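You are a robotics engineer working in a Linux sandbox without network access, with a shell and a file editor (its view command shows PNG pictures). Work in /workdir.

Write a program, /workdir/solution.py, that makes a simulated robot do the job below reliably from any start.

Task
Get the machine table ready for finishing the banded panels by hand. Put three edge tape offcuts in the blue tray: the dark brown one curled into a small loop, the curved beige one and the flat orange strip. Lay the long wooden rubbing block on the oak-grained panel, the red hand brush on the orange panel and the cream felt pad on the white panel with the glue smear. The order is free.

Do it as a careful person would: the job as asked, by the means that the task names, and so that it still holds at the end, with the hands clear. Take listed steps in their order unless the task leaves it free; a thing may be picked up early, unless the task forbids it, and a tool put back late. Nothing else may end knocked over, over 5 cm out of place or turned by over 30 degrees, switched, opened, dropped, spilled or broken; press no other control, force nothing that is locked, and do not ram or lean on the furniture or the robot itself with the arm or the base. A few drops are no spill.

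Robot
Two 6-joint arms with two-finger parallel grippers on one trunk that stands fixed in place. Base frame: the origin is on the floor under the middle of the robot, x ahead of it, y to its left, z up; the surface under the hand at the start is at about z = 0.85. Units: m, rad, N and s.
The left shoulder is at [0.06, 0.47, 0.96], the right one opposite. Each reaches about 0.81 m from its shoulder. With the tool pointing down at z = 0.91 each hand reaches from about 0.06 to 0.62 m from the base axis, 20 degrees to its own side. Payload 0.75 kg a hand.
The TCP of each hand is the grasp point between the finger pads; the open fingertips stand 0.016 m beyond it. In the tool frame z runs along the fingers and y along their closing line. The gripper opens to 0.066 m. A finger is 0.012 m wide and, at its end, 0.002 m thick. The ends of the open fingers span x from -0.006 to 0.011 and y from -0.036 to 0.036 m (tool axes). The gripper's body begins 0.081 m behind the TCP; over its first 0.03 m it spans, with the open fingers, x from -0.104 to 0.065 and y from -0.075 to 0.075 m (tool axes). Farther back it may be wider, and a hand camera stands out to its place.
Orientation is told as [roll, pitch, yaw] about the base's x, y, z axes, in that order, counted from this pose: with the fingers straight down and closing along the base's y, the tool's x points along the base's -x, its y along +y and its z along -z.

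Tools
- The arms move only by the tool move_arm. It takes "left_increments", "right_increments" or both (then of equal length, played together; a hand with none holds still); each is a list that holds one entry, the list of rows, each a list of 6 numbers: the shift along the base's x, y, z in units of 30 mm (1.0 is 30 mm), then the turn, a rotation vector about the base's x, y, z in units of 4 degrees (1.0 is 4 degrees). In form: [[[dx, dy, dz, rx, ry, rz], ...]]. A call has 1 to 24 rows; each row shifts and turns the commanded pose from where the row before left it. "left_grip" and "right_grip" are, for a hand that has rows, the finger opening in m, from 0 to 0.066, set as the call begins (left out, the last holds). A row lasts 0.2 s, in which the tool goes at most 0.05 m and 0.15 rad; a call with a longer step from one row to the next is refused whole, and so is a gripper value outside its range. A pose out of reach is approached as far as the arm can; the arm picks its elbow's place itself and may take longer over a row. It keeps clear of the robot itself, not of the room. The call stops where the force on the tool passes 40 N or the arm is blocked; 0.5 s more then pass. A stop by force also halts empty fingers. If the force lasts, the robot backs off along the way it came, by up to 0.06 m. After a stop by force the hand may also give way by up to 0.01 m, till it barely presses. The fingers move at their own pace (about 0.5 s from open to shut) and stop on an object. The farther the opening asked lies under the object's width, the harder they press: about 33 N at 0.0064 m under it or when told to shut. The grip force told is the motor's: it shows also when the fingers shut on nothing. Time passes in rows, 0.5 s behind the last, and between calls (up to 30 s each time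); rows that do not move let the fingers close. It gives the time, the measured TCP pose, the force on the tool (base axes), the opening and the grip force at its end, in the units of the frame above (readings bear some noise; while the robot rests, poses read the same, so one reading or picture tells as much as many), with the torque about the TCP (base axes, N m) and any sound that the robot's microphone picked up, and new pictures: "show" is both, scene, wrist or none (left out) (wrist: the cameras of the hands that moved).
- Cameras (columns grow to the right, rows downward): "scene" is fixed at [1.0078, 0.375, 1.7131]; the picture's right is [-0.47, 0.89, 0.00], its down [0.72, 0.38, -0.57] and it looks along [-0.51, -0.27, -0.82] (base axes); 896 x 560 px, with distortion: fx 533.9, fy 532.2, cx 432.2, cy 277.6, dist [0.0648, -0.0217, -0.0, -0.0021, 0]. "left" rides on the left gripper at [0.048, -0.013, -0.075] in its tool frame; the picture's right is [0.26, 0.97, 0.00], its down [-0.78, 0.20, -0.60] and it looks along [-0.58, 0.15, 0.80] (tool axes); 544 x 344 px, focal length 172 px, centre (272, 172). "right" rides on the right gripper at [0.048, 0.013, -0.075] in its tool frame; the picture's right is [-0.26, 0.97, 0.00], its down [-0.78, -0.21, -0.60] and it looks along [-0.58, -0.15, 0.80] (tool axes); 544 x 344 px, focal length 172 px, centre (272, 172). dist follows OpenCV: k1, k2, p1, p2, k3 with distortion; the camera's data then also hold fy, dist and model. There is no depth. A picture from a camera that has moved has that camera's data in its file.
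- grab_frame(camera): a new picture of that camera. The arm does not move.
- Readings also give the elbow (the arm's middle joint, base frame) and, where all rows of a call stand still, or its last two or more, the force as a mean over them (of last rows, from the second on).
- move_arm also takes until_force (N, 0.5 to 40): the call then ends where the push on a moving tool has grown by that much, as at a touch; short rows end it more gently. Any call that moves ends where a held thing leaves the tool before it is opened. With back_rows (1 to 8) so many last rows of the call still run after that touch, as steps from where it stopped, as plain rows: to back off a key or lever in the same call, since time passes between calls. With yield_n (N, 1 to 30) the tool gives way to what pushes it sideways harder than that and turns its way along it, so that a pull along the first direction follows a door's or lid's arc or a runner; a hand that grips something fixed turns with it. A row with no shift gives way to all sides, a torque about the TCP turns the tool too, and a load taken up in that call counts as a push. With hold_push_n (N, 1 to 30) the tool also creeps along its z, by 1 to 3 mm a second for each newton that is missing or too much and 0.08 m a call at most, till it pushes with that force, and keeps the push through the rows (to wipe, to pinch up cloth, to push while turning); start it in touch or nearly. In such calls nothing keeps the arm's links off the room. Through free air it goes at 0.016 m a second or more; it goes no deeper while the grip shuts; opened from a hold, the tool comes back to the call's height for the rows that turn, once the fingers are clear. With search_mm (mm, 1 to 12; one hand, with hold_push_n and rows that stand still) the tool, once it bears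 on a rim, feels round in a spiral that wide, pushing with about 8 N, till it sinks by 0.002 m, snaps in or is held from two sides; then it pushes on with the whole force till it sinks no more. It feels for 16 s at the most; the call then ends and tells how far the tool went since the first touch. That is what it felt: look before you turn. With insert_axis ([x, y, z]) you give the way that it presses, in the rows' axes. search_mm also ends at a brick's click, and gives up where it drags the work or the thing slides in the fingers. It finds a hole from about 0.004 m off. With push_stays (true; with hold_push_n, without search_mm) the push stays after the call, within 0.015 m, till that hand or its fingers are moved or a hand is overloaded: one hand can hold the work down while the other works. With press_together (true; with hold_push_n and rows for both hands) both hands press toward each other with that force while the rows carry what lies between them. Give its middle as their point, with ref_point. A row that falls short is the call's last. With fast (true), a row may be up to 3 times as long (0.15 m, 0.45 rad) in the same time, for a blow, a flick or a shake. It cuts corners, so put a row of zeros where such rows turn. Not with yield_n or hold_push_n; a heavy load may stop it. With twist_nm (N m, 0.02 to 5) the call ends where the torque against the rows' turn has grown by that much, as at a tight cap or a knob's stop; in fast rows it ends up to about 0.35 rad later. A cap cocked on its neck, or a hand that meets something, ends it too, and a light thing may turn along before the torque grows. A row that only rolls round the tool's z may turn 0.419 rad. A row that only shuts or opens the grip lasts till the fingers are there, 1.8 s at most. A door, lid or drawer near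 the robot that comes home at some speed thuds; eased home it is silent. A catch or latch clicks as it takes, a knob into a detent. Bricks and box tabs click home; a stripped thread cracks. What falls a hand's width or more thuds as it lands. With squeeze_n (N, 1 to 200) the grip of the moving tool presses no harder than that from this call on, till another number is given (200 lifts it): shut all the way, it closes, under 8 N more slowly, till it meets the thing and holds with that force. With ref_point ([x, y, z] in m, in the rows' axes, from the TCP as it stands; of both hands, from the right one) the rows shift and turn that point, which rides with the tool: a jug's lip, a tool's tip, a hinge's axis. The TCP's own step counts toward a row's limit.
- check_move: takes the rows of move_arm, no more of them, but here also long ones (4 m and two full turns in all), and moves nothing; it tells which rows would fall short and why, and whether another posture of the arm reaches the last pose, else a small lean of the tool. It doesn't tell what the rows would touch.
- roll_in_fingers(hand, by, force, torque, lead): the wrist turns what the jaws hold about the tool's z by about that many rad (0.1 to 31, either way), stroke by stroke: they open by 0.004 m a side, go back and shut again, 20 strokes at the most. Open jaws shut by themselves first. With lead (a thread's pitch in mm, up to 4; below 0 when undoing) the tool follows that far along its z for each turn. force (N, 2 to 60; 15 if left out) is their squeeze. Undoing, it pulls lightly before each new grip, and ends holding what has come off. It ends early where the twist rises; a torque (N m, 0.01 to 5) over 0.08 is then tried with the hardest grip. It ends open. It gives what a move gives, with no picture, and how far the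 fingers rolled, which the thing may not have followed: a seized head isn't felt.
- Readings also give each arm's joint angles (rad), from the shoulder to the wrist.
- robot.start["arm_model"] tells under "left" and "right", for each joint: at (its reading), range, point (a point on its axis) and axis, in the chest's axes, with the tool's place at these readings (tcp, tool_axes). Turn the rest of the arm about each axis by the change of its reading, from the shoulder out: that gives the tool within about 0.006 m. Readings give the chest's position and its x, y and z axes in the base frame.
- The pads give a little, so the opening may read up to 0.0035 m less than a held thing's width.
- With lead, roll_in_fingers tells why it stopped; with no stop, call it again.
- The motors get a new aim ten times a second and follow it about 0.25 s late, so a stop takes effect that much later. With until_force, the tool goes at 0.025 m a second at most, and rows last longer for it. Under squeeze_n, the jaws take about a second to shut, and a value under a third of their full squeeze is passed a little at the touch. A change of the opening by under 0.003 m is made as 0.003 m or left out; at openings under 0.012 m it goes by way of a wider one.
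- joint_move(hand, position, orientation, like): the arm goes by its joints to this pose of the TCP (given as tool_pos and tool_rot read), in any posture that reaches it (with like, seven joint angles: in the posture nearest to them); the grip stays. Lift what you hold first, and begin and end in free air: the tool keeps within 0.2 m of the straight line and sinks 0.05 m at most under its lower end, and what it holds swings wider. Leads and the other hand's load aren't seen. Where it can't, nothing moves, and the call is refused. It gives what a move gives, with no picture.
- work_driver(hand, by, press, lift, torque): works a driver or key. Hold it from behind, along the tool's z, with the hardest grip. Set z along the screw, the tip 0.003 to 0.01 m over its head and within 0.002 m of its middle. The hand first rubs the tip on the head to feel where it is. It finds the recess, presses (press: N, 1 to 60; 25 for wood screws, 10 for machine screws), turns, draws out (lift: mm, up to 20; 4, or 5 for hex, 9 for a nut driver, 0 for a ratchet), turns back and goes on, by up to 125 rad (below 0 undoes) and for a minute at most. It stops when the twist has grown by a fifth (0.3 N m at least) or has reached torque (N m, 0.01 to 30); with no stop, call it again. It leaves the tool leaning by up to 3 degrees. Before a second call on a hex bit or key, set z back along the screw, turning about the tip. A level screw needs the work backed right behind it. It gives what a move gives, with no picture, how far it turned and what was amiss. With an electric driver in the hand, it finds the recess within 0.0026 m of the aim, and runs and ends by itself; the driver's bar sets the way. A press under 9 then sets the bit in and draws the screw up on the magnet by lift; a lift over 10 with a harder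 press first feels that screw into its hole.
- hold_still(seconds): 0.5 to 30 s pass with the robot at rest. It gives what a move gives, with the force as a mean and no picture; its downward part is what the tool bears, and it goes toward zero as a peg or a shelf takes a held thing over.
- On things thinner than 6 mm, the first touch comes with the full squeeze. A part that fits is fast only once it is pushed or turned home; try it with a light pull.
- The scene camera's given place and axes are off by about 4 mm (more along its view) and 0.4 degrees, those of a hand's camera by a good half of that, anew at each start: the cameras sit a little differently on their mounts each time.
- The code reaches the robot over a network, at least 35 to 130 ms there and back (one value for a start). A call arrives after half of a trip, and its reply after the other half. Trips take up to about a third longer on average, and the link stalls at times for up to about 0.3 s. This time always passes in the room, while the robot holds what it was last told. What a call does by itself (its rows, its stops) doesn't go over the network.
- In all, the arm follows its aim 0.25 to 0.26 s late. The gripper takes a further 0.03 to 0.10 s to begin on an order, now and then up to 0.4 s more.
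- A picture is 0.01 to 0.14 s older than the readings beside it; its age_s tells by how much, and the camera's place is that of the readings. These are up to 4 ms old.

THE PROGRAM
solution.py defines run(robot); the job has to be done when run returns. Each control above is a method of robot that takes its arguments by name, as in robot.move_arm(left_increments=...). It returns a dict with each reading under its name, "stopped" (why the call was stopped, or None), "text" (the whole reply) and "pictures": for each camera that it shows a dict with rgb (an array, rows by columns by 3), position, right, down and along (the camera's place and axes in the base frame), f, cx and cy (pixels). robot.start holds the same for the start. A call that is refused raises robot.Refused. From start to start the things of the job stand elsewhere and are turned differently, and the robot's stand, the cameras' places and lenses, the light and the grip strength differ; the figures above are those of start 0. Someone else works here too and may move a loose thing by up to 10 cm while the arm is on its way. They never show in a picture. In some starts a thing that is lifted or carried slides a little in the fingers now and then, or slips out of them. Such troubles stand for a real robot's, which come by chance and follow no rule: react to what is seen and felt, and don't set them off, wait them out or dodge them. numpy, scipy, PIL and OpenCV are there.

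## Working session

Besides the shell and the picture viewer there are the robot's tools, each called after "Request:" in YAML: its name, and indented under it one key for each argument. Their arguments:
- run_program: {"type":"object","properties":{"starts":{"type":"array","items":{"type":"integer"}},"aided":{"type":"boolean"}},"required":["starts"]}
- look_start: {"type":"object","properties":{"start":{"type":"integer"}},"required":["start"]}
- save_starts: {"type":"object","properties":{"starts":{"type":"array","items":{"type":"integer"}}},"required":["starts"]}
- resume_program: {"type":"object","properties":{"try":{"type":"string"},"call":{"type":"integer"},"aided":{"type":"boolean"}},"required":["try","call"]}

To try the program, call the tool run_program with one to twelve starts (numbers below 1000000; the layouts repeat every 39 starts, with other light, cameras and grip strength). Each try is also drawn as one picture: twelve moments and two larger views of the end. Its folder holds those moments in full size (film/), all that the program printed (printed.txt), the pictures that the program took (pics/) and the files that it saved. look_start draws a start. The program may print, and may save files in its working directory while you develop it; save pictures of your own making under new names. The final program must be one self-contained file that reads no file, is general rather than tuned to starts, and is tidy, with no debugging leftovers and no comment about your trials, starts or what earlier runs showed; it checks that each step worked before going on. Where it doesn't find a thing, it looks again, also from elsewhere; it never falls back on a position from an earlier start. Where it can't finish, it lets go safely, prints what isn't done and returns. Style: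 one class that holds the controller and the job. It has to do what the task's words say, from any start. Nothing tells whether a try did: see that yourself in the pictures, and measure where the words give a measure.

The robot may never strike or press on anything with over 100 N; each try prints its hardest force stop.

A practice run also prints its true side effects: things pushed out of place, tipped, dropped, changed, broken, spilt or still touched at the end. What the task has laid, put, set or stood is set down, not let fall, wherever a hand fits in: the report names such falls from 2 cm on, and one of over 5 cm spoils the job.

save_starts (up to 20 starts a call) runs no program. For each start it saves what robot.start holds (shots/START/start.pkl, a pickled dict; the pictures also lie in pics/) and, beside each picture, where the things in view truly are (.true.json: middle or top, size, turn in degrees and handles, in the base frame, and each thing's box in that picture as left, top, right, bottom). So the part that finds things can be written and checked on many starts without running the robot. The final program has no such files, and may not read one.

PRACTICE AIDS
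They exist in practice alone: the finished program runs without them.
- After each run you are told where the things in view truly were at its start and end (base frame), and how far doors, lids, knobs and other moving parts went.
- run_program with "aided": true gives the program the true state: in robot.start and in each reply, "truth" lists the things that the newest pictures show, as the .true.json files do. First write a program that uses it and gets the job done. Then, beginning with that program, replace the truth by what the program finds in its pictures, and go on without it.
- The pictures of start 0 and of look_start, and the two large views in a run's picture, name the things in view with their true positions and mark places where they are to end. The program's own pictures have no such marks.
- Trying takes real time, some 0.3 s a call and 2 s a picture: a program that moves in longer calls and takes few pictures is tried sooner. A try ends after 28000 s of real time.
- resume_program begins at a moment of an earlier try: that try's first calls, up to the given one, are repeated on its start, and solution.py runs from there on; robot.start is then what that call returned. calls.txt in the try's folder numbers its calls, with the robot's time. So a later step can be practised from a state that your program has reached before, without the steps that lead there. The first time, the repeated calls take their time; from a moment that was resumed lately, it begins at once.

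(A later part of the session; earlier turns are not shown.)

Request:
run_program:
  starts: [41,48,55,65,68,69,42,45,46,47,49,51]
  aided: true

```text
start 41: the program ran to its end; ended at 752 s after 494 calls; force stops 1, the hardest at 50 N; side effects: none; picture: runs/018_start41/film.png
truly, at the start (base frame, m): curled dark offcut middle [0.362, 0.15, 0.859], turned 120.0 degrees; blue offcut tray middle [0.511, 0.01, 0.872], turned 90.0 degrees; curled tape offcut middle [0.408, -0.011, 0.861], turned 102.0 degrees; wooden rubbing block middle [0.363, -0.165, 0.866], turned -21.0 degrees; oak drawer panel middle [0.681, -0.09, 0.859], turned 90.0 degrees; hand brush middle [0.437, 0.361, 0.889], turned -105.0 degrees; orange shelf panel middle [0.784, 0.226, 0.859], turned 65.0 degrees; hard felt pad middle [0.272, -0.029, 0.862], turned 89.0 degrees; white door panel middle [0.534, -0.351, 0.859], turned 180.0 degrees; tape offcut middle [0.499, -0.143, 0.85], turned -173.0 degrees; tape offcut middle [0.472, 0.023, 0.854], turned 90.0 degrees; tape offcut middle [0.497, 0.011, 0.854], turned 90.0 degrees; tape offcut middle [0.524, 0.019, 0.854], turned 90.0 degrees; tool drawer middle [0.362, -0.197, 0.677], slid to 0.0 (shut 0.0, open 0.34); spares drawer middle [0.362, 0.263, 0.677], slid to 0.0 (shut 0.0, open 0.34)
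truly, at the end (base frame, m): curled dark offcut middle [0.469, -0.02, 0.864], turned 123.0 degrees; blue offcut tray middle [0.488, 0.005, 0.872], turned 97.0 degrees; curled tape offcut middle [0.512, 0.021, 0.866], turned 100.0 degrees; wooden rubbing block middle [0.682, -0.138, 0.884], turned 44.0 degrees; oak drawer panel middle [0.681, -0.09, 0.859], turned 90.0 degrees; hand brush middle [0.343, 0.218, 0.889], turned -45.0 degrees; orange shelf panel middle [0.784, 0.226, 0.859], turned 65.0 degrees; hard felt pad middle [0.535, -0.352, 0.88], turned 37.0 degrees; white door panel middle [0.534, -0.351, 0.859], turned 180.0 degrees; tape offcut middle [0.457, 0.071, 0.855], turned -172.0 degrees; glue pot lid middle [0.62, 0.54, 0.976], turned to -0.0 degrees (shut 0.0, open 105.0); pressure roller middle [0.63, 0.408, 0.884], turned to 0.0 degrees (shut 0.0, open 360.0); spares drawer middle [0.362, 0.263, 0.677], slid to 0.0 (shut 0.0, open 0.34); glue roller middle [0.686, 0.422, 0.884], turned to 0.0 degrees (shut 0.0, open 360.0)
truly, parts that move: tool drawer slides from 0 (shut) to 340 (open) mm: 0 at the start, 0 to 0 on the way, 0 at the end; spares drawer slides from 0 (shut) to 340 (open) mm: 0 at the start, 0 to 0 on the way, 0 at the end; glue pot lid turns from 0 (shut) to 105 (open) degrees: -0 at the start, -0 to -0 on the way, -0 at the end; pressure roller turns from 0 (shut) to 360 (open) degrees: 0 at the start, 0 to 0 on the way, 0 at the end; glue roller turns from 0 (shut) to 360 (open) degrees: 0 at the start, 0 to 0 on the way, 0 at the end
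Trying again: the fingers did not get round the strip.
Trying again: the fingers did not get round the strip.
Trying again: the fingers did not get round the strip.
Trying again: stopped in row 1 (right hand): the force on the tool passed its limit at 50 N (the readings are from after the stop); the commanded pose is now the measured one.
Trying again: the fingers did not get round the strip.
Trying again: the fingers did not get round the strip.
Trying again: the fingers did not get round the strip.
Trying again: the strip did not get down to its place.
Trying again: the tray has moved.
Trying again: the strip did not get down to its place.
Trying again: the strip has shifted in the fingers.
Trying again: the strip did not get down to its place.
Trying again: the strip did not get down to its place.
Trying again: the strip did not get down to its place.
Not done: the brush has not been laid on the orange panel.
Not done: the strip has not been laid in the tray.

start 48: the program ran to its end; ended at 448 s after 316 calls; force stops 1, the hardest at 40 N; side effects: none; picture: runs/018_start48/film.png
truly, at the start (base frame, m): curled dark offcut middle [0.349, 0.104, 0.859], turned 137.0 degrees; blue offcut tray middle [0.484, -0.06, 0.872], turned -97.0 degrees; curled tape offcut middle [0.325, -0.088, 0.861], turned -18.0 degrees; wooden rubbing block middle [0.503, -0.297, 0.866], turned 165.0 degrees; oak drawer panel middle [0.702, -0.19, 0.859], turned 90.0 degrees; hand brush middle [0.513, 0.229, 0.889], turned 109.0 degrees; orange shelf panel middle [0.751, 0.134, 0.859], turned 66.0 degrees; hard felt pad middle [0.301, -0.205, 0.862], turned -171.0 degrees; white door panel middle [0.538, -0.451, 0.859], turned 172.0 degrees;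 tape offcut middle [0.418, -0.202, 0.85], turned -89.0 degrees; tape offcut middle [0.47, -0.067, 0.854], turned -97.0 degrees; tape offcut middle [0.498, -0.063, 0.854], turned -97.0 degrees; tape offcut middle [0.521, -0.078, 0.854], turned -97.0 degrees; spares drawer middle [0.362, 0.163, 0.677], slid to 0.0 (shut 0.0, open 0.34)
truly, at the end (base frame, m): curled dark offcut middle [0.497, -0.069, 0.865], turned 110.0 degrees; blue offcut tray middle [0.484, -0.06, 0.872], turned -97.0 degrees; curled tape offcut middle [0.443, -0.058, 0.865], turned -106.0 degrees; wooden rubbing block middle [0.701, -0.209, 0.884], turned -134.0 degrees; oak drawer panel middle [0.702, -0.19, 0.859], turned 90.0 degrees; hand brush middle [0.367, 0.136, 0.889], turned -30.0 degrees; orange shelf panel middle [0.751, 0.134, 0.859], turned 66.0 degrees; hard felt pad middle [0.54, -0.451, 0.88], turned 150.0 degrees; white door panel middle [0.538, -0.451, 0.859], turned 172.0 degrees; tape offcut middle [0.499, -0.079, 0.855], turned -5.0 degrees; glue pot lid middle [0.62, 0.44, 0.976], turned to -0.0 degrees (shut 0.0, open 105.0); ring spanner middle [0.433, 0.673, 0.854], turned -155.0 degrees; pressure roller middle [0.63, 0.308, 0.884], turned to 0.0 degrees (shut 0.0, open 360.0); tool drawer middle [0.362, -0.297, 0.677], slid to 0.0 (shut 0.0, open 0.34); glue roller middle [0.686, 0.322, 0.884], turned to 0.0 degrees (shut 0.0, open 360.0); tape offcut middle [0.471, -0.069, 0.854], turned -97.0 degrees
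truly, parts that move: spares drawer slides from 0 (shut) to 340 (open) mm: 0 at the start, 0 to 0 on the way, 0 at the end; glue pot lid turns from 0 (shut) to 105 (open) degrees: -0 at the start, -0 to -0 on the way, -0 at the end; pressure roller turns from 0 (shut) to 360 (open) degrees: 0 at the start, 0 to 0 on the way, 0 at the end; tool drawer slides from 0 (shut) to 340 (open) mm: 0 at the start, 0 to 0 on the way, 0 at the end; glue roller turns from 0 (shut) to 360 (open) degrees: 0 at the start, 0 to 0 on the way, 0 at the end
Trying again: stopped in row 1 (left hand): the force on the tool passed its limit at 40 N (the readings are from after the stop); the commanded pose is now the measured one.
Not done: the brush has not been laid on the orange panel.

start 55: the program ran to its end; ended at 320 s after 198 calls; force stops 0; side effects: none; picture: runs/018_start55/film.png
truly, at the start (base frame, m): curled dark offcut middle [0.285, 0.018, 0.859], turned 107.0 degrees; blue offcut tray middle [0.532, 0.005, 0.872], turned -106.0 degrees; curled tape offcut middle [0.344, -0.105, 0.861], turned 13.0 degrees; wooden rubbing block middle [0.413, -0.274, 0.866], turned -178.0 degrees; oak drawer panel middle [0.696, -0.19, 0.859], turned 90.0 degrees; hand brush middle [0.487, 0.283, 0.889], turned -75.0 degrees; orange shelf panel middle [0.727, 0.13, 0.859], turned -86.0 degrees; hard felt pad middle [0.333, -0.189, 0.862], turned -12.0 degrees; white door panel middle [0.428, -0.466, 0.859], turned 2.0 degrees; tape offcut middle [0.514, -0.212, 0.85], turned 4.0 degrees; tape offcut middle [0.517, 0.0, 0.854], turned -106.0 degrees; tape offcut middle [0.545, 0.0, 0.854], turned -106.0 degrees; tape offcut middle [0.566, -0.018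, 0.854], turned -106.0 degrees; tool drawer middle [0.362, -0.297, 0.677], slid to 0.0 (shut 0.0, open 0.34); spares drawer middle [0.362, 0.163, 0.677], slid to 0.0 (shut 0.0, open 0.34); part label middle [0.696, -0.19, 0.868], turned 90.0 degrees
truly, at the end (base frame, m): curled dark offcut middle [0.541, 0.048, 0.864], turned 160.0 degrees; blue offcut tray middle [0.532, -0.001, 0.872], turned -107.0 degrees; curled tape offcut middle [0.547, -0.024, 0.866], turned 34.0 degrees; wooden rubbing block middle [0.697, -0.21, 0.884], turned -128.0 degrees; oak drawer panel middle [0.696, -0.19, 0.859], turned 90.0 degrees; hand brush middle [0.673, 0.229, 0.907], turned -26.0 degrees; orange shelf panel middle [0.727, 0.13, 0.859], turned -86.0 degrees; hard felt pad middle [0.427, -0.465, 0.88], turned -50.0 degrees; white door panel middle [0.428, -0.466, 0.859], turned 2.0 degrees; tape offcut middle [0.544, 0.009, 0.855], turned 71.0 degrees; glue pot lid middle [0.62, 0.44, 0.976], turned to -0.0 degrees (shut 0.0, open 105.0); ring spanner middle [0.433, 0.673, 0.854], turned -155.0 degrees; pressure roller middle [0.63, 0.308, 0.884], turned to 0.0 degrees (shut 0.0, open 360.0); tool drawer middle [0.362, -0.297, 0.677], slid to 0.0 (shut 0.0, open 0.34); glue roller middle [0.686, 0.322, 0.884], turned to 0.0 degrees (shut 0.0, open 360.0); main switch middle [0.223, 0.5, 0.655], turned to 60.0 degrees (shut 0.0, open 60.0)
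truly, parts that move: tool drawer slides from 0 (shut) to 340 (open) mm: 0 at the start, 0 to 0 on the way, 0 at the end; spares drawer slides from 0 (shut) to 340 (open) mm: 0 at the start, 0 to 0 on the way, 0 at the end; glue pot lid turns from 0 (shut) to 105 (open) degrees: -0 at the start, -0 to -0 on the way, -0 at the end; pressure roller turns from 0 (shut) to 360 (open) degrees: 0 at the start, 0 to 0 on the way, 0 at the end; glue roller turns from 0 (shut) to 360 (open) degrees: 0 at the start, 0 to 0 on the way, 0 at the end; main switch turns from 0 (shut) to 60 (open) degrees: 60 at the start, 60 to 60 on the way, 60 at the end
Trying again: the curve has moved.
Done: all six things are seen in their places.

start 65: the program ran to its end; ended at 330 s after 216 calls; force stops 0; side effects: none; picture: runs/018_start65/film.png
truly, at the start (base frame, m): curled dark offcut middle [0.273, 0.235, 0.859], turned 86.0 degrees; blue offcut tray middle [0.388, 0.105, 0.872], turned -89.0 degrees; curled tape offcut middle [0.255, 0.007, 0.861], turned -95.0 degrees; wooden rubbing block middle [0.486, -0.19, 0.866], turned -6.0 degrees; oak drawer panel middle [0.659, -0.09, 0.859], turned 90.0 degrees; hand brush middle [0.512, 0.288, 0.889], turned 93.0 degrees; orange shelf panel middle [0.736, 0.211, 0.859], turned 149.0 degrees; hard felt pad middle [0.274, -0.136, 0.862], turned -66.0 degrees; white door panel middle [0.485, -0.374, 0.859], turned 168.0 degrees; tape offcut middle [0.466, -0.125, 0.85], turned 139.0 degrees; tape offcut middle [0.375, 0.096, 0.854], turned -89.0 degrees; tape offcut middle [0.402, 0.104, 0.854], turned -89.0 degrees; tape offcut middle [0.427, 0.093, 0.854], turned -89.0 degrees; tool drawer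 middle [0.362, -0.197, 0.677], slid to 0.0 (shut 0.0, open 0.34); part label middle [0.659, -0.09, 0.868], turned 90.0 degrees
truly, at the end (base frame, m): curled dark offcut middle [0.404, 0.133, 0.864], turned 69.0 degrees; blue offcut tray middle [0.388, 0.105, 0.872], turned -89.0 degrees; curled tape offcut middle [0.347, 0.103, 0.865], turned -95.0 degrees; wooden rubbing block middle [0.66, -0.12, 0.884], turned 53.0 degrees; oak drawer panel middle [0.659, -0.09, 0.859], turned 90.0 degrees; hand brush middle [0.658, 0.256, 0.907], turned -2.0 degrees; orange shelf panel middle [0.736, 0.211, 0.859], turned 149.0 degrees; hard felt pad middle [0.486, -0.374, 0.88], turned -50.0 degrees; white door panel middle [0.485, -0.374, 0.859], turned 168.0 degrees; tape offcut middle [0.388, 0.064, 0.855], turned 54.0 degrees; glue pot lid middle [0.62, 0.54, 0.976], turned to -0.0 degrees (shut 0.0, open 105.0); tape offcut middle [0.375, 0.096, 0.854], turned -89.0 degrees; tape offcut middle [0.405, 0.103, 0.854], turned -88.0 degrees; pressure roller middle [0.63, 0.408, 0.884], turned to 0.0 degrees (shut 0.0, open 360.0); tape offcut middle [0.428, 0.093, 0.854], turned -89.0 degrees; spares drawer middle [0.362, 0.263, 0.677], slid to 0.0 (shut 0.0, open 0.34)
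truly, parts that move: tool drawer slides from 0 (shut) to 340 (open) mm: 0 at the start, 0 to 0 on the way, 0 at the end; glue pot lid turns from 0 (shut) to 105 (open) degrees: -0 at the start, -0 to -0 on the way, -0 at the end; pressure roller turns from 0 (shut) to 360 (open) degrees: 0 at the start, 0 to 0 on the way, 0 at the end; emergency stop button slides from 0 (shut) to 8 (open) mm: 0 at the start, 0 to 0 on the way, 0 at the end; glue roller turns from 0 (shut) to 360 (open) degrees: 0 at the start, 0 to 0 on the way, 0 at the end; spares drawer slides from 0 (shut) to 340 (open) mm: 0 at the start, 0 to 0 on the way, 0 at the end
Trying again: the pad has moved.
Trying again: the strip has shifted in the fingers.
Done: all six things are seen in their places.

start 68: the program ran to its end; ended at 304 s after 198 calls; force stops 0; side effects: none; picture: runs/018_start68/film.png
truly, at the start (base frame, m): curled dark offcut middle [0.427, 0.174, 0.859], turned 62.0 degrees; blue offcut tray middle [0.525, -0.04, 0.872], turned 90.0 degrees; curled tape offcut middle [0.279, -0.026, 0.861], turned -119.0 degrees; wooden rubbing block middle [0.421, -0.256, 0.866], turned 168.0 degrees; oak drawer panel middle [0.695, -0.14, 0.859], turned 90.0 degrees; hand brush middle [0.501, 0.389, 0.889], turned -88.0 degrees; orange shelf panel middle [0.766, 0.197, 0.859], turned -132.0 degrees; hard felt pad middle [0.356, -0.16, 0.862], turned -151.0 degrees; white door panel middle [0.534, -0.431, 0.859], turned -178.0 degrees; tape offcut middle [0.545, -0.185, 0.85], turned 15.0 degrees; tape offcut middle [0.486, -0.027, 0.854], turned 90.0 degrees; tape offcut middle [0.511, -0.039, 0.854], turned 90.0 degrees; tape offcut middle [0.538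, -0.031, 0.854], turned 90.0 degrees; tool drawer middle [0.362, -0.247, 0.677], slid to 0.0 (shut 0.0, open 0.34); spares drawer middle [0.362, 0.213, 0.677], slid to 0.0 (shut 0.0, open 0.34); part label middle [0.695, -0.14, 0.868], turned 90.0 degrees
truly, at the end (base frame, m): curled dark offcut middle [0.541, -0.012, 0.864], turned -56.0 degrees; blue offcut tray middle [0.522, -0.035, 0.872], turned 91.0 degrees; curled tape offcut middle [0.489, -0.064, 0.866], turned -111.0 degrees; wooden rubbing block middle [0.694, -0.171, 0.884], turned -128.0 degrees; oak drawer panel middle [0.695, -0.14, 0.859], turned 90.0 degrees; hand brush middle [0.756, 0.172, 0.907], turned -171.0 degrees; orange shelf panel middle [0.766, 0.197, 0.859], turned -132.0 degrees; hard felt pad middle [0.534, -0.431, 0.88], turned 167.0 degrees; white door panel middle [0.534, -0.431, 0.859], turned -178.0 degrees; tape offcut middle [0.506, -0.075, 0.855], turned -126.0 degrees; glue pot lid middle [0.62, 0.49, 0.976], turned to -0.0 degrees (shut 0.0, open 105.0); pressure roller middle [0.63, 0.358, 0.884], turned to 0.0 degrees (shut 0.0, open 360.0); ring spanner middle [0.433, 0.723, 0.854], turned -155.0 degrees; glue roller middle [0.686, 0.372, 0.884], turned to 0.0 degrees (shut 0.0, open 360.0); tool drawer middle [0.362, -0.247, 0.677], slid to 0.0 (shut 0.0, open 0.34); spares drawer middle [0.362, 0.213, 0.677], slid to 0.0 (shut 0.0, open 0.34)
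truly, parts that move: tool drawer slides from 0 (shut) to 340 (open) mm: 0 at the start, 0 to 0 on the way, 0 at the end; spares drawer slides from 0 (shut) to 340 (open) mm: 0 at the start, 0 to 0 on the way, 0 at the end; glue pot lid turns from 0 (shut) to 105 (open) degrees: -0 at the start, -0 to -0 on the way, -0 at the end; pressure roller turns from 0 (shut) to 360 (open) degrees: 0 at the start, 0 to 0 on the way, 0 at the end; glue roller turns from 0 (shut) to 360 (open) degrees: 0 at the start, 0 to 0 on the way, 0 at the end
Done: all six things are seen in their places.

start 69: the program ran to its end; ended at 306 s after 200 calls; force stops 1, the hardest at 40 N; side effects: none; picture: runs/018_start69/film.png
truly, at the start (base frame, m): curled dark offcut middle [0.355, 0.167, 0.859], turned 17.0 degrees; blue offcut tray middle [0.42, -0.035, 0.872], turned 90.0 degrees; curled tape offcut middle [0.273, -0.022, 0.861], turned -49.0 degrees; wooden rubbing block middle [0.397, -0.272, 0.866], turned 2.0 degrees; oak drawer panel middle [0.59, -0.135, 0.859], turned 90.0 degrees; hand brush middle [0.326, 0.303, 0.889], turned -16.0 degrees; orange shelf panel middle [0.702, 0.167, 0.859], turned -157.0 degrees; hard felt pad middle [0.26, -0.152, 0.862], turned -45.0 degrees; white door panel middle [0.43, -0.385, 0.859], turned 0.0 degrees; tape offcut middle [0.35, -0.217, 0.85], turned -179.0 degrees; tape offcut middle [0.381, -0.022, 0.854], turned 90.0 degrees; tape offcut middle [0.406, -0.034, 0.854], turned 90.0 degrees; tape offcut middle [0.433, -0.026, 0.854], turned 90.0 degrees; part label middle [0.59, -0.135, 0.868], turned 90.0 degrees; shelf label middle [0.613, 0.172, 0.868], turned -157.0 degrees; tool drawer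 middle [0.362, -0.197, 0.677], slid to 0.0 (shut 0.0, open 0.34)
truly, at the end (base frame, m): curled dark offcut middle [0.436, -0.04, 0.865], turned -75.0 degrees; blue offcut tray middle [0.42, -0.035, 0.872], turned 90.0 degrees; curled tape offcut middle [0.385, -0.039, 0.866], turned -101.0 degrees; wooden rubbing block middle [0.591, -0.138, 0.884], turned 59.0 degrees; oak drawer panel middle [0.59, -0.135, 0.859], turned 90.0 degrees; hand brush middle [0.633, 0.164, 0.907], turned -15.0 degrees; orange shelf panel middle [0.702, 0.167, 0.859], turned -157.0 degrees; hard felt pad middle [0.43, -0.384, 0.88], turned -52.0 degrees; white door panel middle [0.43, -0.385, 0.859], turned 0.0 degrees; tape offcut middle [0.436, -0.043, 0.855], turned -180.0 degrees; glue pot lid middle [0.62, 0.54, 0.976], turned to -0.0 degrees (shut 0.0, open 105.0); pressure roller middle [0.63, 0.408, 0.884], turned to 0.0 degrees (shut 0.0, open 360.0); spares drawer middle [0.362, 0.263, 0.677], slid to 0.0 (shut 0.0, open 0.34); glue roller middle [0.686, 0.422, 0.884], turned to 0.0 degrees (shut 0.0, open 360.0); shelf label middle [0.613, 0.172, 0.868], turned -157.0 degrees; tape offcut middle [0.406, -0.034, 0.854], turned 90.0 degrees
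truly, parts that move: tool drawer slides from 0 (shut) to 340 (open) mm: 0 at the start, 0 to 0 on the way, 0 at the end; glue pot lid turns from 0 (shut) to 105 (open) degrees: -0 at the start, -0 to -0 on the way, -0 at the end; pressure roller turns from 0 (shut) to 360 (open) degrees: 0 at the start, 0 to 0 on the way, 0 at the end; spares drawer slides from 0 (shut) to 340 (open) mm: 0 at the start, 0 to 0 on the way, 0 at the end; glue roller turns from 0 (shut) to 360 (open) degrees: 0 at the start, 0 to 0 on the way, 0 at the end
Trying again: stopped in row 1 (right hand): the force on the tool passed its limit at 40 N (the readings are from after the stop); the commanded pose is now the measured one.
Not confirmed: the strip was laid, but is not seen at the end.

start 42: the program ran to its end; ended at 325 s after 204 calls; force stops 0; side effects: none; picture: runs/018_start42/film.png
truly, at the start (base frame, m): curled dark offcut middle [0.318, 0.31, 0.859], turned -149.0 degrees; blue offcut tray middle [0.42, 0.073, 0.872], turned 90.0 degrees; curled tape offcut middle [0.277, 0.139, 0.861], turned 8.0 degrees; wooden rubbing block middle [0.344, -0.145, 0.866], turned -10.0 degrees; oak drawer panel middle [0.59, -0.027, 0.859], turned 90.0 degrees; hand brush middle [0.43, 0.272, 0.889], turned 90.0 degrees; orange shelf panel middle [0.629, 0.292, 0.859], turned -3.0 degrees; hard felt pad middle [0.263, -0.014, 0.862], turned 10.0 degrees; white door panel middle [0.43, -0.277, 0.859], turned 0.0 degrees; tape offcut middle [0.446, -0.06, 0.85], turned -87.0 degrees; tape offcut middle [0.381, 0.086, 0.854], turned 90.0 degrees; tape offcut middle [0.406, 0.074, 0.854], turned 90.0 degrees; tape offcut middle [0.433, 0.082, 0.854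], turned 90.0 degrees; part label middle [0.59, -0.027, 0.868], turned 90.0 degrees; tool drawer middle [0.362, -0.097, 0.677], slid to 0.0 (shut 0.0, open 0.34)
truly, at the end (base frame, m): curled dark offcut middle [0.44, 0.101, 0.864], turned -105.0 degrees; blue offcut tray middle [0.42, 0.073, 0.872], turned 90.0 degrees; curled tape offcut middle [0.381, 0.08, 0.866], turned -107.0 degrees; wooden rubbing block middle [0.59, -0.058, 0.884], turned 53.0 degrees; oak drawer panel middle [0.59, -0.027, 0.859], turned 90.0 degrees; hand brush middle [0.635, 0.289, 0.907], turned 153.0 degrees; orange shelf panel middle [0.629, 0.292, 0.859], turned -3.0 degrees; hard felt pad middle [0.428, -0.276, 0.88], turned -23.0 degrees; white door panel middle [0.43, -0.277, 0.859], turned 0.0 degrees; tape offcut middle [0.409, 0.034, 0.855], turned -127.0 degrees; pressure roller middle [0.63, 0.508, 0.884], turned to 0.0 degrees (shut 0.0, open 360.0); tape offcut middle [0.381, 0.086, 0.854], turned 90.0 degrees; glue pot lid middle [0.62, 0.64, 0.976], turned to -0.0 degrees (shut 0.0, open 105.0); spares drawer middle [0.362, 0.363, 0.677], slid to 0.0 (shut 0.0, open 0.34); tape offcut middle [0.406, 0.074, 0.854], turned 90.0 degrees; tape offcut middle [0.433, 0.082, 0.854], turned 90.0 degrees
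truly, parts that move: tool drawer slides from 0 (shut) to 340 (open) mm: 0 at the start, 0 to 0 on the way, 0 at the end; pressure roller turns from 0 (shut) to 360 (open) degrees: 0 at the start, 0 to 0 on the way, 0 at the end; spares drawer slides from 0 (shut) to 340 (open) mm: 0 at the start, 0 to 0 on the way, 0 at the end; glue pot lid turns from 0 (shut) to 105 (open) degrees: -0 at the start, -0 to -0 on the way, -0 at the end; glue roller turns from 0 (shut) to 360 (open) degrees: 0 at the start, 0 to 0 on the way, 0 at the end
Trying again: the fingers did not get round the strip.
Trying again: the strip has shifted in the fingers.
Done: all six things are seen in their places.

start 45: the program ran to its end; ended at 315 s after 203 calls; force stops 0; side effects: none; picture: runs/018_start45/film.png
truly, at the start (base frame, m): curled dark offcut middle [0.267, 0.095, 0.859], turned -119.0 degrees; blue offcut tray middle [0.49, -0.04, 0.872], turned 90.0 degrees; curled tape offcut middle [0.348, -0.035, 0.861], turned -151.0 degrees; wooden rubbing block middle [0.427, -0.247, 0.866], turned -164.0 degrees; oak drawer panel middle [0.66, -0.14, 0.859], turned 90.0 degrees; hand brush middle [0.422, 0.277, 0.889], turned -84.0 degrees; orange shelf panel middle [0.74, 0.159, 0.859], turned 156.0 degrees; hard felt pad middle [0.347, -0.161, 0.862], turned 3.0 degrees; white door panel middle [0.532, -0.409, 0.859], turned -168.0 degrees; tape offcut middle [0.541, -0.156, 0.85], turned 177.0 degrees; tape offcut middle [0.451, -0.027, 0.854], turned 90.0 degrees; tape offcut middle [0.476, -0.039, 0.854], turned 90.0 degrees; tape offcut middle [0.503, -0.031, 0.854], turned 90.0 degrees; part label middle [0.66, -0.14, 0.868], turned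 90.0 degrees; tool drawer middle [0.362, -0.247, 0.677], slid to 0.0 (shut 0.0, open 0.34); spares drawer middle [0.362, 0.213, 0.677], slid to 0.0 (shut 0.0, open 0.34)
truly, at the end (base frame, m): curled dark offcut middle [0.506, -0.028, 0.864], turned -100.0 degrees; blue offcut tray middle [0.484, -0.054, 0.872], turned 99.0 degrees; curled tape offcut middle [0.445, -0.061, 0.866], turned -101.0 degrees; wooden rubbing block middle [0.661, -0.17, 0.884], turned -127.0 degrees; oak drawer panel middle [0.66, -0.14, 0.859], turned 90.0 degrees; hand brush middle [0.736, 0.164, 0.907], turned 158.0 degrees; orange shelf panel middle [0.74, 0.159, 0.859], turned 157.0 degrees; hard felt pad middle [0.532, -0.409, 0.88], turned -33.0 degrees; white door panel middle [0.532, -0.409, 0.859], turned -168.0 degrees; tape offcut middle [0.511, -0.099, 0.855], turned -177.0 degrees; glue pot lid middle [0.62, 0.49, 0.976], turned to -0.0 degrees (shut 0.0, open 105.0); pressure roller middle [0.63, 0.358, 0.884], turned to 0.0 degrees (shut 0.0, open 360.0); ring spanner middle [0.433, 0.723, 0.854], turned -155.0 degrees; glue roller middle [0.686, 0.372, 0.884], turned to 0.0 degrees (shut 0.0, open 360.0); tool drawer middle [0.362, -0.247, 0.677], slid to 0.0 (shut 0.0, open 0.34); main switch middle [0.223, 0.55, 0.655], turned to 60.0 degrees (shut 0.0, open 60.0)
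truly, parts that move: tool drawer slides from 0 (shut) to 340 (open) mm: 0 at the start, 0 to 0 on the way, 0 at the end; spares drawer slides from 0 (shut) to 340 (open) mm: 0 at the start, 0 to 0 on the way, 0 at the end; glue pot lid turns from 0 (shut) to 105 (open) degrees: -0 at the start, -0 to -0 on the way, -0 at the end; pressure roller turns from 0 (shut) to 360 (open) degrees: 0 at the start, 0 to 0 on the way, 0 at the end; glue roller turns from 0 (shut) to 360 (open) degrees: 0 at the start, 0 to 0 on the way, 0 at the end; main switch turns from 0 (shut) to 60 (open) degrees: 60 at the start, 60 to 60 on the way, 60 at the end
Done: all six things are seen in their places.

start 46: the program ran to its end; ended at 289 s after 192 calls; force stops 0; side effects: none; picture: runs/018_start46/film.png
truly, at the start (base frame, m): curled dark offcut middle [0.366, 0.27, 0.859], turned -86.0 degrees; blue offcut tray middle [0.408, 0.099, 0.872], turned -90.0 degrees; curled tape offcut middle [0.266, 0.124, 0.861], turned -154.0 degrees; wooden rubbing block middle [0.38, -0.187, 0.866], turned 0.0 degrees; oak drawer panel middle [0.59, -0.067, 0.859], turned 90.0 degrees; hand brush middle [0.447, 0.343, 0.889], turned -93.0 degrees; orange shelf panel middle [0.673, 0.221, 0.859], turned -21.0 degrees; hard felt pad middle [0.364, -0.126, 0.862], turned -179.0 degrees; white door panel middle [0.46, -0.312, 0.859], turned 175.0 degrees; tape offcut middle [0.447, -0.096, 0.85], turned 159.0 degrees; tape offcut middle [0.395, 0.09, 0.854], turned -90.0 degrees; tape offcut middle [0.422, 0.098, 0.854], turned -90.0 degrees; tape offcut middle [0.447, 0.086, 0.854], turned -90.0 degrees; part label middle [0.59, -0.067, 0.868], turned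 90.0 degrees; tool drawer middle [0.362, -0.147, 0.677], slid to 0.0 (shut 0.0, open 0.34)
truly, at the end (base frame, m): curled dark offcut middle [0.424, 0.111, 0.864], turned -114.0 degrees; blue offcut tray middle [0.408, 0.099, 0.872], turned -90.0 degrees; curled tape offcut middle [0.367, 0.115, 0.865], turned -95.0 degrees; wooden rubbing block middle [0.576, -0.097, 0.884], turned -113.0 degrees; oak drawer panel middle [0.59, -0.067, 0.859], turned 90.0 degrees; hand brush middle [0.68, 0.225, 0.907], turned 160.0 degrees; orange shelf panel middle [0.673, 0.221, 0.859], turned -21.0 degrees; hard felt pad middle [0.461, -0.311, 0.88], turned 159.0 degrees; white door panel middle [0.46, -0.312, 0.859], turned 175.0 degrees; tape offcut middle [0.41, 0.067, 0.855], turned 67.0 degrees; glue pot lid middle [0.62, 0.59, 0.976], turned to -0.0 degrees (shut 0.0, open 105.0); pressure roller middle [0.63, 0.458, 0.884], turned to 0.0 degrees (shut 0.0, open 360.0); tape offcut middle [0.395, 0.09, 0.854], turned -90.0 degrees; tape offcut middle [0.422, 0.098, 0.854], turned -90.0 degrees; spares drawer middle [0.362, 0.313, 0.677], slid to 0.0 (shut 0.0, open 0.34); tape offcut middle [0.447, 0.086, 0.854], turned -90.0 degrees
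truly, parts that move: tool drawer slides from 0 (shut) to 340 (open) mm: 0 at the start, 0 to 0 on the way, 0 at the end; glue pot lid turns from 0 (shut) to 105 (open) degrees: -0 at the start, -0 to -0 on the way, -0 at the end; pressure roller turns from 0 (shut) to 360 (open) degrees: 0 at the start, 0 to 0 on the way, 0 at the end; spares drawer slides from 0 (shut) to 340 (open) mm: 0 at the start, 0 to 0 on the way, 0 at the end; glue roller turns from 0 (shut) to 360 (open) degrees: 0 at the start, 0 to 0 on the way, 0 at the end
Trying again: the strip has shifted in the fingers.
Done: all six things are seen in their places.

start 47: the program ran to its end; ended at 333 s after 215 calls; force stops 0; side effects: none; picture: runs/018_start47/film.png
truly, at the start (base frame, m): curled dark offcut middle [0.278, 0.157, 0.859], turned 113.0 degrees; blue offcut tray middle [0.471, 0.01, 0.872], turned 90.0 degrees; curled tape offcut middle [0.276, 0.058, 0.861], turned 4.0 degrees; wooden rubbing block middle [0.399, -0.178, 0.866], turned 6.0 degrees; oak drawer panel middle [0.641, -0.09, 0.859], turned 90.0 degrees; hand brush middle [0.375, 0.328, 0.889], turned 2.0 degrees; orange shelf panel middle [0.714, 0.268, 0.859], turned -155.0 degrees; hard felt pad middle [0.357, -0.06, 0.862], turned -77.0 degrees; white door panel middle [0.465, -0.347, 0.859], turned -6.0 degrees; tape offcut middle [0.475, -0.111, 0.85], turned -164.0 degrees; tape offcut middle [0.432, 0.023, 0.854], turned 90.0 degrees; tape offcut middle [0.457, 0.011, 0.854], turned 90.0 degrees; tape offcut middle [0.484, 0.019, 0.854], turned 90.0 degrees; tool drawer middle [0.362, -0.197, 0.677], slid to 0.0 (shut 0.0, open 0.34); part label middle [0.641, -0.09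, 0.868], turned 90.0 degrees
truly, at the end (base frame, m): curled dark offcut middle [0.485, -0.002, 0.864], turned 104.0 degrees; blue offcut tray middle [0.468, 0.011, 0.872], turned 91.0 degrees; curled tape offcut middle [0.433, 0.015, 0.866], turned -103.0 degrees; wooden rubbing block middle [0.641, -0.11, 0.884], turned 52.0 degrees; oak drawer panel middle [0.641, -0.09, 0.859], turned 90.0 degrees; hand brush middle [0.699, 0.268, 0.907], turned -179.0 degrees; orange shelf panel middle [0.714, 0.268, 0.859], turned -155.0 degrees; hard felt pad middle [0.465, -0.347, 0.88], turned -118.0 degrees; white door panel middle [0.465, -0.347, 0.859], turned -6.0 degrees; tape offcut middle [0.452, -0.026, 0.855], turned -126.0 degrees; glue pot lid middle [0.62, 0.54, 0.976], turned to -0.0 degrees (shut 0.0, open 105.0); pressure roller middle [0.63, 0.408, 0.884], turned to 0.0 degrees (shut 0.0, open 360.0); spares drawer middle [0.362, 0.263, 0.677], slid to 0.0 (shut 0.0, open 0.34); glue roller middle [0.686, 0.422, 0.884], turned to 0.0 degrees (shut 0.0, open 360.0); ring spanner middle [0.433, 0.773, 0.854], turned -155.0 degrees
truly, parts that move: tool drawer slides from 0 (shut) to 340 (open) mm: 0 at the start, 0 to 0 on the way, 0 at the end; glue pot lid turns from 0 (shut) to 105 (open) degrees: -0 at the start, -0 to -0 on the way, -0 at the end; pressure roller turns from 0 (shut) to 360 (open) degrees: 0 at the start, 0 to 0 on the way, 0 at the end; spares drawer slides from 0 (shut) to 340 (open) mm: 0 at the start, 0 to 0 on the way, 0 at the end; glue roller turns from 0 (shut) to 360 (open) degrees: 0 at the start, 0 to 0 on the way, 0 at the end
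Trying again: the strip did not come along.
Done: all six things are seen in their places.

start 49: the program ran to its end; ended at 263 s after 176 calls; force stops 0; side effects: none; picture: runs/018_start49/film.png
truly, at the start (base frame, m): curled dark offcut middle [0.323, 0.101, 0.859], turned 34.0 degrees; blue offcut tray middle [0.482, -0.094, 0.872], turned -170.0 degrees; curled tape offcut middle [0.328, -0.018, 0.861], turned -55.0 degrees; wooden rubbing block middle [0.376, -0.251, 0.866], turned -162.0 degrees; oak drawer panel middle [0.677, -0.14, 0.859], turned 90.0 degrees; hand brush middle [0.438, 0.239, 0.889], turned 163.0 degrees; orange shelf panel middle [0.677, 0.16, 0.859], turned 90.0 degrees; hard felt pad middle [0.292, -0.132, 0.862], turned 160.0 degrees; white door panel middle [0.592, -0.405, 0.859], turned -8.0 degrees; tape offcut middle [0.493, -0.213, 0.85], turned -102.0 degrees; tape offcut middle [0.476, -0.135, 0.854], turned -170.0 degrees; tape offcut middle [0.483, -0.108, 0.854], turned -170.0 degrees; tape offcut middle [0.471, -0.083, 0.854], turned -170.0 degrees; tool drawer middle [0.362, -0.247, 0.677], slid to 0.0 (shut 0.0, open 0.34); part label middle [0.677, -0.14, 0.868], turned 90.0 degrees; spares drawer middle [0.362, 0.213, 0.677], slid to 0.0 (shut 0.0, open 0.34)
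truly, at the end (base frame, m): curled dark offcut middle [0.485, -0.118, 0.865], turned 9.0 degrees; blue offcut tray middle [0.482, -0.094, 0.872], turned -170.0 degrees; curled tape offcut middle [0.476, -0.061, 0.866], turned -179.0 degrees; wooden rubbing block middle [0.678, -0.181, 0.884], turned -135.0 degrees; oak drawer panel middle [0.677, -0.14, 0.859], turned 90.0 degrees; hand brush middle [0.676, 0.146, 0.907], turned 120.0 degrees; orange shelf panel middle [0.677, 0.16, 0.859], turned 90.0 degrees; hard felt pad middle [0.583, -0.406, 0.88], turned 157.0 degrees; white door panel middle [0.592, -0.405, 0.859], turned -8.0 degrees; tape offcut middle [0.48, -0.101, 0.855], turned 175.0 degrees; glue pot lid middle [0.62, 0.49, 0.976], turned to -0.0 degrees (shut 0.0, open 105.0); pressure roller middle [0.63, 0.358, 0.884], turned to 0.0 degrees (shut 0.0, open 360.0); tape offcut middle [0.476, -0.135, 0.854], turned -170.0 degrees; tape offcut middle [0.483, -0.108, 0.854], turned -170.0 degrees; glue roller middle [0.686, 0.372, 0.884], turned to 0.0 degrees (shut 0.0, open 360.0); tape offcut middle [0.471, -0.083, 0.854], turned -170.0 degrees
truly, parts that move: tool drawer slides from 0 (shut) to 340 (open) mm: 0 at the start, 0 to 0 on the way, 0 at the end; spares drawer slides from 0 (shut) to 340 (open) mm: 0 at the start, 0 to 0 on the way, 0 at the end; glue pot lid turns from 0 (shut) to 105 (open) degrees: -0 at the start, -0 to -0 on the way, -0 at the end; pressure roller turns from 0 (shut) to 360 (open) degrees: 0 at the start, 0 to 0 on the way, 0 at the end; glue roller turns from 0 (shut) to 360 (open) degrees: 0 at the start, 0 to 0 on the way, 0 at the end
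Done: all six things are seen in their places.

start 51: the program ran to its end; ended at 337 s after 209 calls; force stops 0; side effects: none; picture: runs/018_start51/film.png
truly, at the start (base frame, m): curled dark offcut middle [0.284, 0.165, 0.859], turned -21.0 degrees; blue offcut tray middle [0.453, 0.01, 0.872], turned 90.0 degrees; curled tape offcut middle [0.304, 0.002, 0.861], turned 16.0 degrees; wooden rubbing block middle [0.361, -0.195, 0.866], turned 10.0 degrees; oak drawer panel middle [0.623, -0.09, 0.859], turned 90.0 degrees; hand brush middle [0.4, 0.375, 0.889], turned -95.0 degrees; orange shelf panel middle [0.623, 0.21, 0.859], turned 90.0 degrees; hard felt pad middle [0.288, -0.094, 0.862], turned -173.0 degrees; white door panel middle [0.463, -0.34, 0.859], turned 0.0 degrees; tape offcut middle [0.497, -0.122, 0.85], turned 29.0 degrees; tape offcut middle [0.414, 0.023, 0.854], turned 90.0 degrees; tape offcut middle [0.439, 0.011, 0.854], turned 90.0 degrees; tape offcut middle [0.466, 0.019, 0.854], turned 90.0 degrees; part label middle [0.623, -0.09, 0.868], turned 90.0 degrees; spares drawer middle [0.362, 0.263, 0.677], slid to 0.0 (shut 0.0, open 0.34); tool drawer middle [0.362, -0.197, 0.677], slid to 0.0 (shut 0.0, open 0.34)
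truly, at the end (base frame, m): curled dark offcut middle [0.468, 0.02, 0.865], turned -65.0 degrees; blue offcut tray middle [0.453, 0.011, 0.872], turned 90.0 degrees; curled tape offcut middle [0.447, 0.038, 0.867], turned 68.0 degrees; wooden rubbing block middle [0.623, -0.101, 0.884], turned 52.0 degrees; oak drawer panel middle [0.623, -0.09, 0.859], turned 90.0 degrees; hand brush middle [0.628, 0.215, 0.907], turned 120.0 degrees; orange shelf panel middle [0.623, 0.21, 0.859], turned 90.0 degrees; hard felt pad middle [0.462, -0.339, 0.88], turned 150.0 degrees; white door panel middle [0.463, -0.34, 0.859], turned 0.0 degrees; tape offcut middle [0.448, 0.036, 0.855], turned -105.0 degrees; glue pot lid middle [0.62, 0.54, 0.976], turned to -0.0 degrees (shut 0.0, open 105.0); pressure roller middle [0.63, 0.408, 0.884], turned to 0.0 degrees (shut 0.0, open 360.0); emergency stop button middle [0.411, 0.74, 1.3], slid to 0.0 (shut 0.0, open 0.008); spares drawer middle [0.362, 0.263, 0.677], slid to 0.0 (shut 0.0, open 0.34); glue roller middle [0.686, 0.422, 0.884], turned to 0.0 degrees (shut 0.0, open 360.0); shelf label middle [0.663, 0.29, 0.868], turned 90.0 degrees
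truly, parts that move: spares drawer slides from 0 (shut) to 340 (open) mm: 0 at the start, 0 to 0 on the way, 0 at the end; tool drawer slides from 0 (shut) to 340 (open) mm: 0 at the start, 0 to 0 on the way, 0 at the end; glue pot lid turns from 0 (shut) to 105 (open) degrees: -0 at the start, -0 to -0 on the way, -0 at the end; pressure roller turns from 0 (shut) to 360 (open) degrees: 0 at the start, 0 to 0 on the way, 0 at the end; emergency stop button slides from 0 (shut) to 8 (open) mm: 0 at the start, 0 to 0 on the way, 0 at the end; glue roller turns from 0 (shut) to 360 (open) degrees: 0 at the start, 0 to 0 on the way, 0 at the end
Trying again: the loop has moved.
Done: all six things are seen in their places.
```

```bash
cd /workdir/runs; grep -E 'PLAN|LAY|RECOVER|closed' 018_start48/log.txt | cut -c1-170; echo; grep -E 'PLAN|LAY|RECOVER|closed' 018_start41/log.txt | cut -c1-170
```

```text
PLAN brush c9 cost 13.8 (0.4) left at [29.0 0.0] tilt -5 open 0.06 
PLAN block c9 cost 4.2 (1.9) right at [47.6 -0.0] tilt 40 open 0.058 
    closed 0.0312 33.2
LAY block c 19
PLAN brush c31 cost 13.8 (0.4) left at [29.0 0.0] tilt -5 open 0.06 
PLAN pad c31 cost 0.4 (0.0) right at [3.3 0.0] tilt -0 open 0.066 
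    closed 0.0441 9.0
LAY pad c 42
PLAN brush c53 cost 13.8 (0.4) left at [29.0 0.0] tilt -5 open 0.06 
PLAN strip c53 cost 1.6 (0.3) right at [-19.3 0.0] tilt -0 open 0.04 [('[369.8 -199.9]', -180), ('[234.0 -205.0]', -180)]
    closed 0.022 9.9
PLAN brush c73 cost 13.8 (0.4) left at [29.0 0.0] tilt -5 open 0.06 
PLAN strip c73 cost 1.0 (0.2) right at [26.6 0.0] tilt 20 open 0.04 
    closed 0.0217 12.9
LAY strip c 85
PLAN brush c97 cost 13.8 (0.4) left at [29.0 0.0] tilt -5 open 0.06 
PLAN curve c97 cost 1.8 (0.5) right at [5.8 12.2] tilt -20 open 0.022 
    closed 0.0027 33.1
LAY curve c 108
PLAN brush c121 cost 13.8 (0.4) left at [29.0 0.0] tilt -5 open 0.06 
PLAN loop c121 cost 3.9 (1.3) left at [27.9 -19.3] tilt 35 open 0.022 
    closed 0.0065 33.2
LAY loop c 139
RECOVER c 141 stopped in row 1 (left hand): the force on the tool passed its limit at 40 N (the readings are from after the stop); the commanded pose is now the measured 
LAY loop c 144
PLAN brush c158 cost 13.6 (0.4) left at [28.3 0.0] tilt -0 open 0.06 
    closed 0.0353 32.7
LAY brush c 169
PLAN brush c186 cost 12.7 (0.0) left at [28.3 0.0] tilt -0 open 0.06 
    closed 0.0353 33.5
LAY brush c 196
PLAN brush c212 cost 12.7 (0.0) left at [28.3 0.0] tilt -0 open 0.06 
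    closed 0.0353 33.1
LAY brush c 224
PLAN brush c238 cost 12.7 (0.0) left at [28.3 0.0] tilt -0 open 0.06 
    closed 0.0353 33.4
LAY brush c 249
PLAN brush c261 cost 12.7 (0.0) left at [28.3 0.0] tilt -0 open 0.06 
    closed 0.0353 33.5
LAY brush c 273
PLAN brush c288 cost 12.7 (0.0) left at [28.3 0.0] tilt -0 open 0.06 
    closed 0.0353 32.7
LAY brush c 299

PLAN brush c10 cost 13.5 (0.4) left at [29.0 0.0] tilt -5 open 0.06 
PLAN block c10 cost 4.7 (1.7) right at [47.6 -0.0] tilt 40 open 0.058 
    closed 0.0315 24.8
LAY block c 21
PLAN brush c36 cost 13.5 (0.4) left at [29.0 0.0] tilt -5 open 0.06 
PLAN pad c36 cost 0.8 (0.3) right at [3.3 0.0] tilt -0 open 0.066 
    closed 0.0431 9.8
LAY pad c 48
PLAN brush c63 cost 13.5 (0.4) left at [29.0 0.0] tilt -5 open 0.06 
PLAN strip c63 cost 1.1 (0.2) right at [16.4 0.0] tilt 20 open 0.04 [('[434.1 -140.5]', 0), ('[237.9 -129.8]', 0)]
    closed 0.0218 7.2
PLAN brush c83 cost 13.5 (0.4) left at [29.0 0.0] tilt -5 open 0.06 
PLAN strip c83 cost 3.5 (1.3) right at [-24.4 -0.0] tilt 40 open 0.04 
RECOVER c 93 None the fingers did not get round the strip
PLAN brush c102 cost 13.5 (0.4) left at [29.0 0.0] tilt -5 open 0.06 
PLAN strip c102 cost 3.6 (1.2) right at [-25.1 -0.0] tilt 35 open 0.04 
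RECOVER c 111 None the fingers did not get round the strip
PLAN brush c120 cost 13.5 (0.4) left at [29.0 0.0] tilt -5 open 0.06 
PLAN strip c120 cost 3.6 (1.3) right at [-24.4 -0.0] tilt 40 open 0.04 
RECOVER c 131 None the fingers did not get round the strip
RECOVER c 132 stopped in row 1 (right hand): the force on the tool passed its limit at 50 N (the readings are from after the stop); the commanded pose is now the measured
PLAN brush c140 cost 13.5 (0.4) left at [29.0 0.0] tilt -5 open 0.06 
PLAN strip c140 cost 3.6 (1.3) right at [-24.4 -0.0] tilt 40 open 0.04 
RECOVER c 150 None the fingers did not get round the strip
PLAN brush c159 cost 13.5 (0.4) left at [29.0 0.0] tilt -5 open 0.06 
PLAN strip c159 cost 3.6 (1.3) right at [-24.4 -0.0] tilt 40 open 0.04 
RECOVER c 169 None the fingers did not get round the strip
PLAN brush c178 cost 13.5 (0.4) left at [29.0 0.0] tilt -5 open 0.06 
PLAN strip c178 cost 3.6 (1.3) right at [-24.4 -0.0] tilt 40 open 0.04 
RECOVER c 187 None the fingers did not get round the strip
PLAN brush c196 cost 13.5 (0.4) left at [29.0 0.0] tilt -5 open 0.06 
PLAN strip c196 cost 3.6 (1.3) right at [-24.4 -0.0] tilt 40 open 0.04 
PLAN curve c196 cost 3.0 (1.0) left at [2.6 12.2] tilt 40 open 0.022 
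    closed 0.0033 24.9
LAY curve c 207
PLAN brush c219 cost 13.5 (0.4) left at [29.0 0.0] tilt -5 open 0.06 
PLAN strip c219 cost 4.9 (1.3) right at [-24.4 -0.0] tilt 40 open 0.04 
PLAN loop c219 cost 4.6 (1.1) left at [27.2 -19.6] tilt 30 open 0.022 
    closed 0.0059 25.1
LAY loop c 229
PLAN brush c241 cost 13.5 (0.4) left at [29.0 0.0] tilt -5 open 0.06 
PLAN strip c241 cost 13.0 (0.1) right at [-22.4 0.0] tilt -10 open 0.04 
    closed 0.0356 25.4
LAY brush c 251
PLAN brush c264 cost 12.8 (0.1) left at [28.3 0.0] tilt -0 open 0.06 
PLAN strip c264 cost 10.9 (0.6) right at [-28.1 0.0] tilt 30 open 0.04 
    closed 0.0356 25.5
LAY brush c 275
PLAN brush c287 cost 12.8 (0.1) left at [28.3 0.0] tilt -0 open 0.06 
PLAN strip c287 cost 11.6 (1.0) right at [-29.6 0.0] tilt 40 open 0.04 
    closed 0.0356 25.0
LAY brush c 297
PLAN brush c311 cost 12.8 (0.1) left at [28.3 0.0] tilt -0 open 0.06 
PLAN strip c311 cost 11.3 (1.1) right at [-29.6 0.0] tilt 40 open 0.04 
    closed 0.0356 25.5
LAY brush c 322
PLAN brush c337 cost 12.8 (0.1) left at [28.3 0.0] tilt -0 open 0.06 
PLAN strip c337 cost 11.3 (1.1) right at [-29.6 0.0] tilt 40 open 0.04 
    closed 0.0216 10.0
LAY strip c 350
RECOVER c 359 None the strip did not get down to its place
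LAY strip c 363
RECOVER c 371 None the tray has moved
LAY strip c 375
RECOVER c 384 None the strip did not get down to its place
LAY strip c 388
RECOVER c 394 None the strip has shifted in the fingers
LAY strip c 398
RECOVER c 407 None the strip did not get down to its place
LAY strip c 411
RECOVER c 420 None the strip did not get down to its place
LAY strip c 424
RECOVER c 433 None the strip did not get down to its place
PLAN brush c442 cost 12.8 (0.1) left at [28.3 0.0] tilt -0 open 0.06 
    closed 0.0356 24.7
LAY brush c 454
PLAN brush c466 cost 12.8 (0.1) left at [28.3 0.0] tilt -0 open 0.06 
    closed 0.0356 24.9
LAY brush c 477
```

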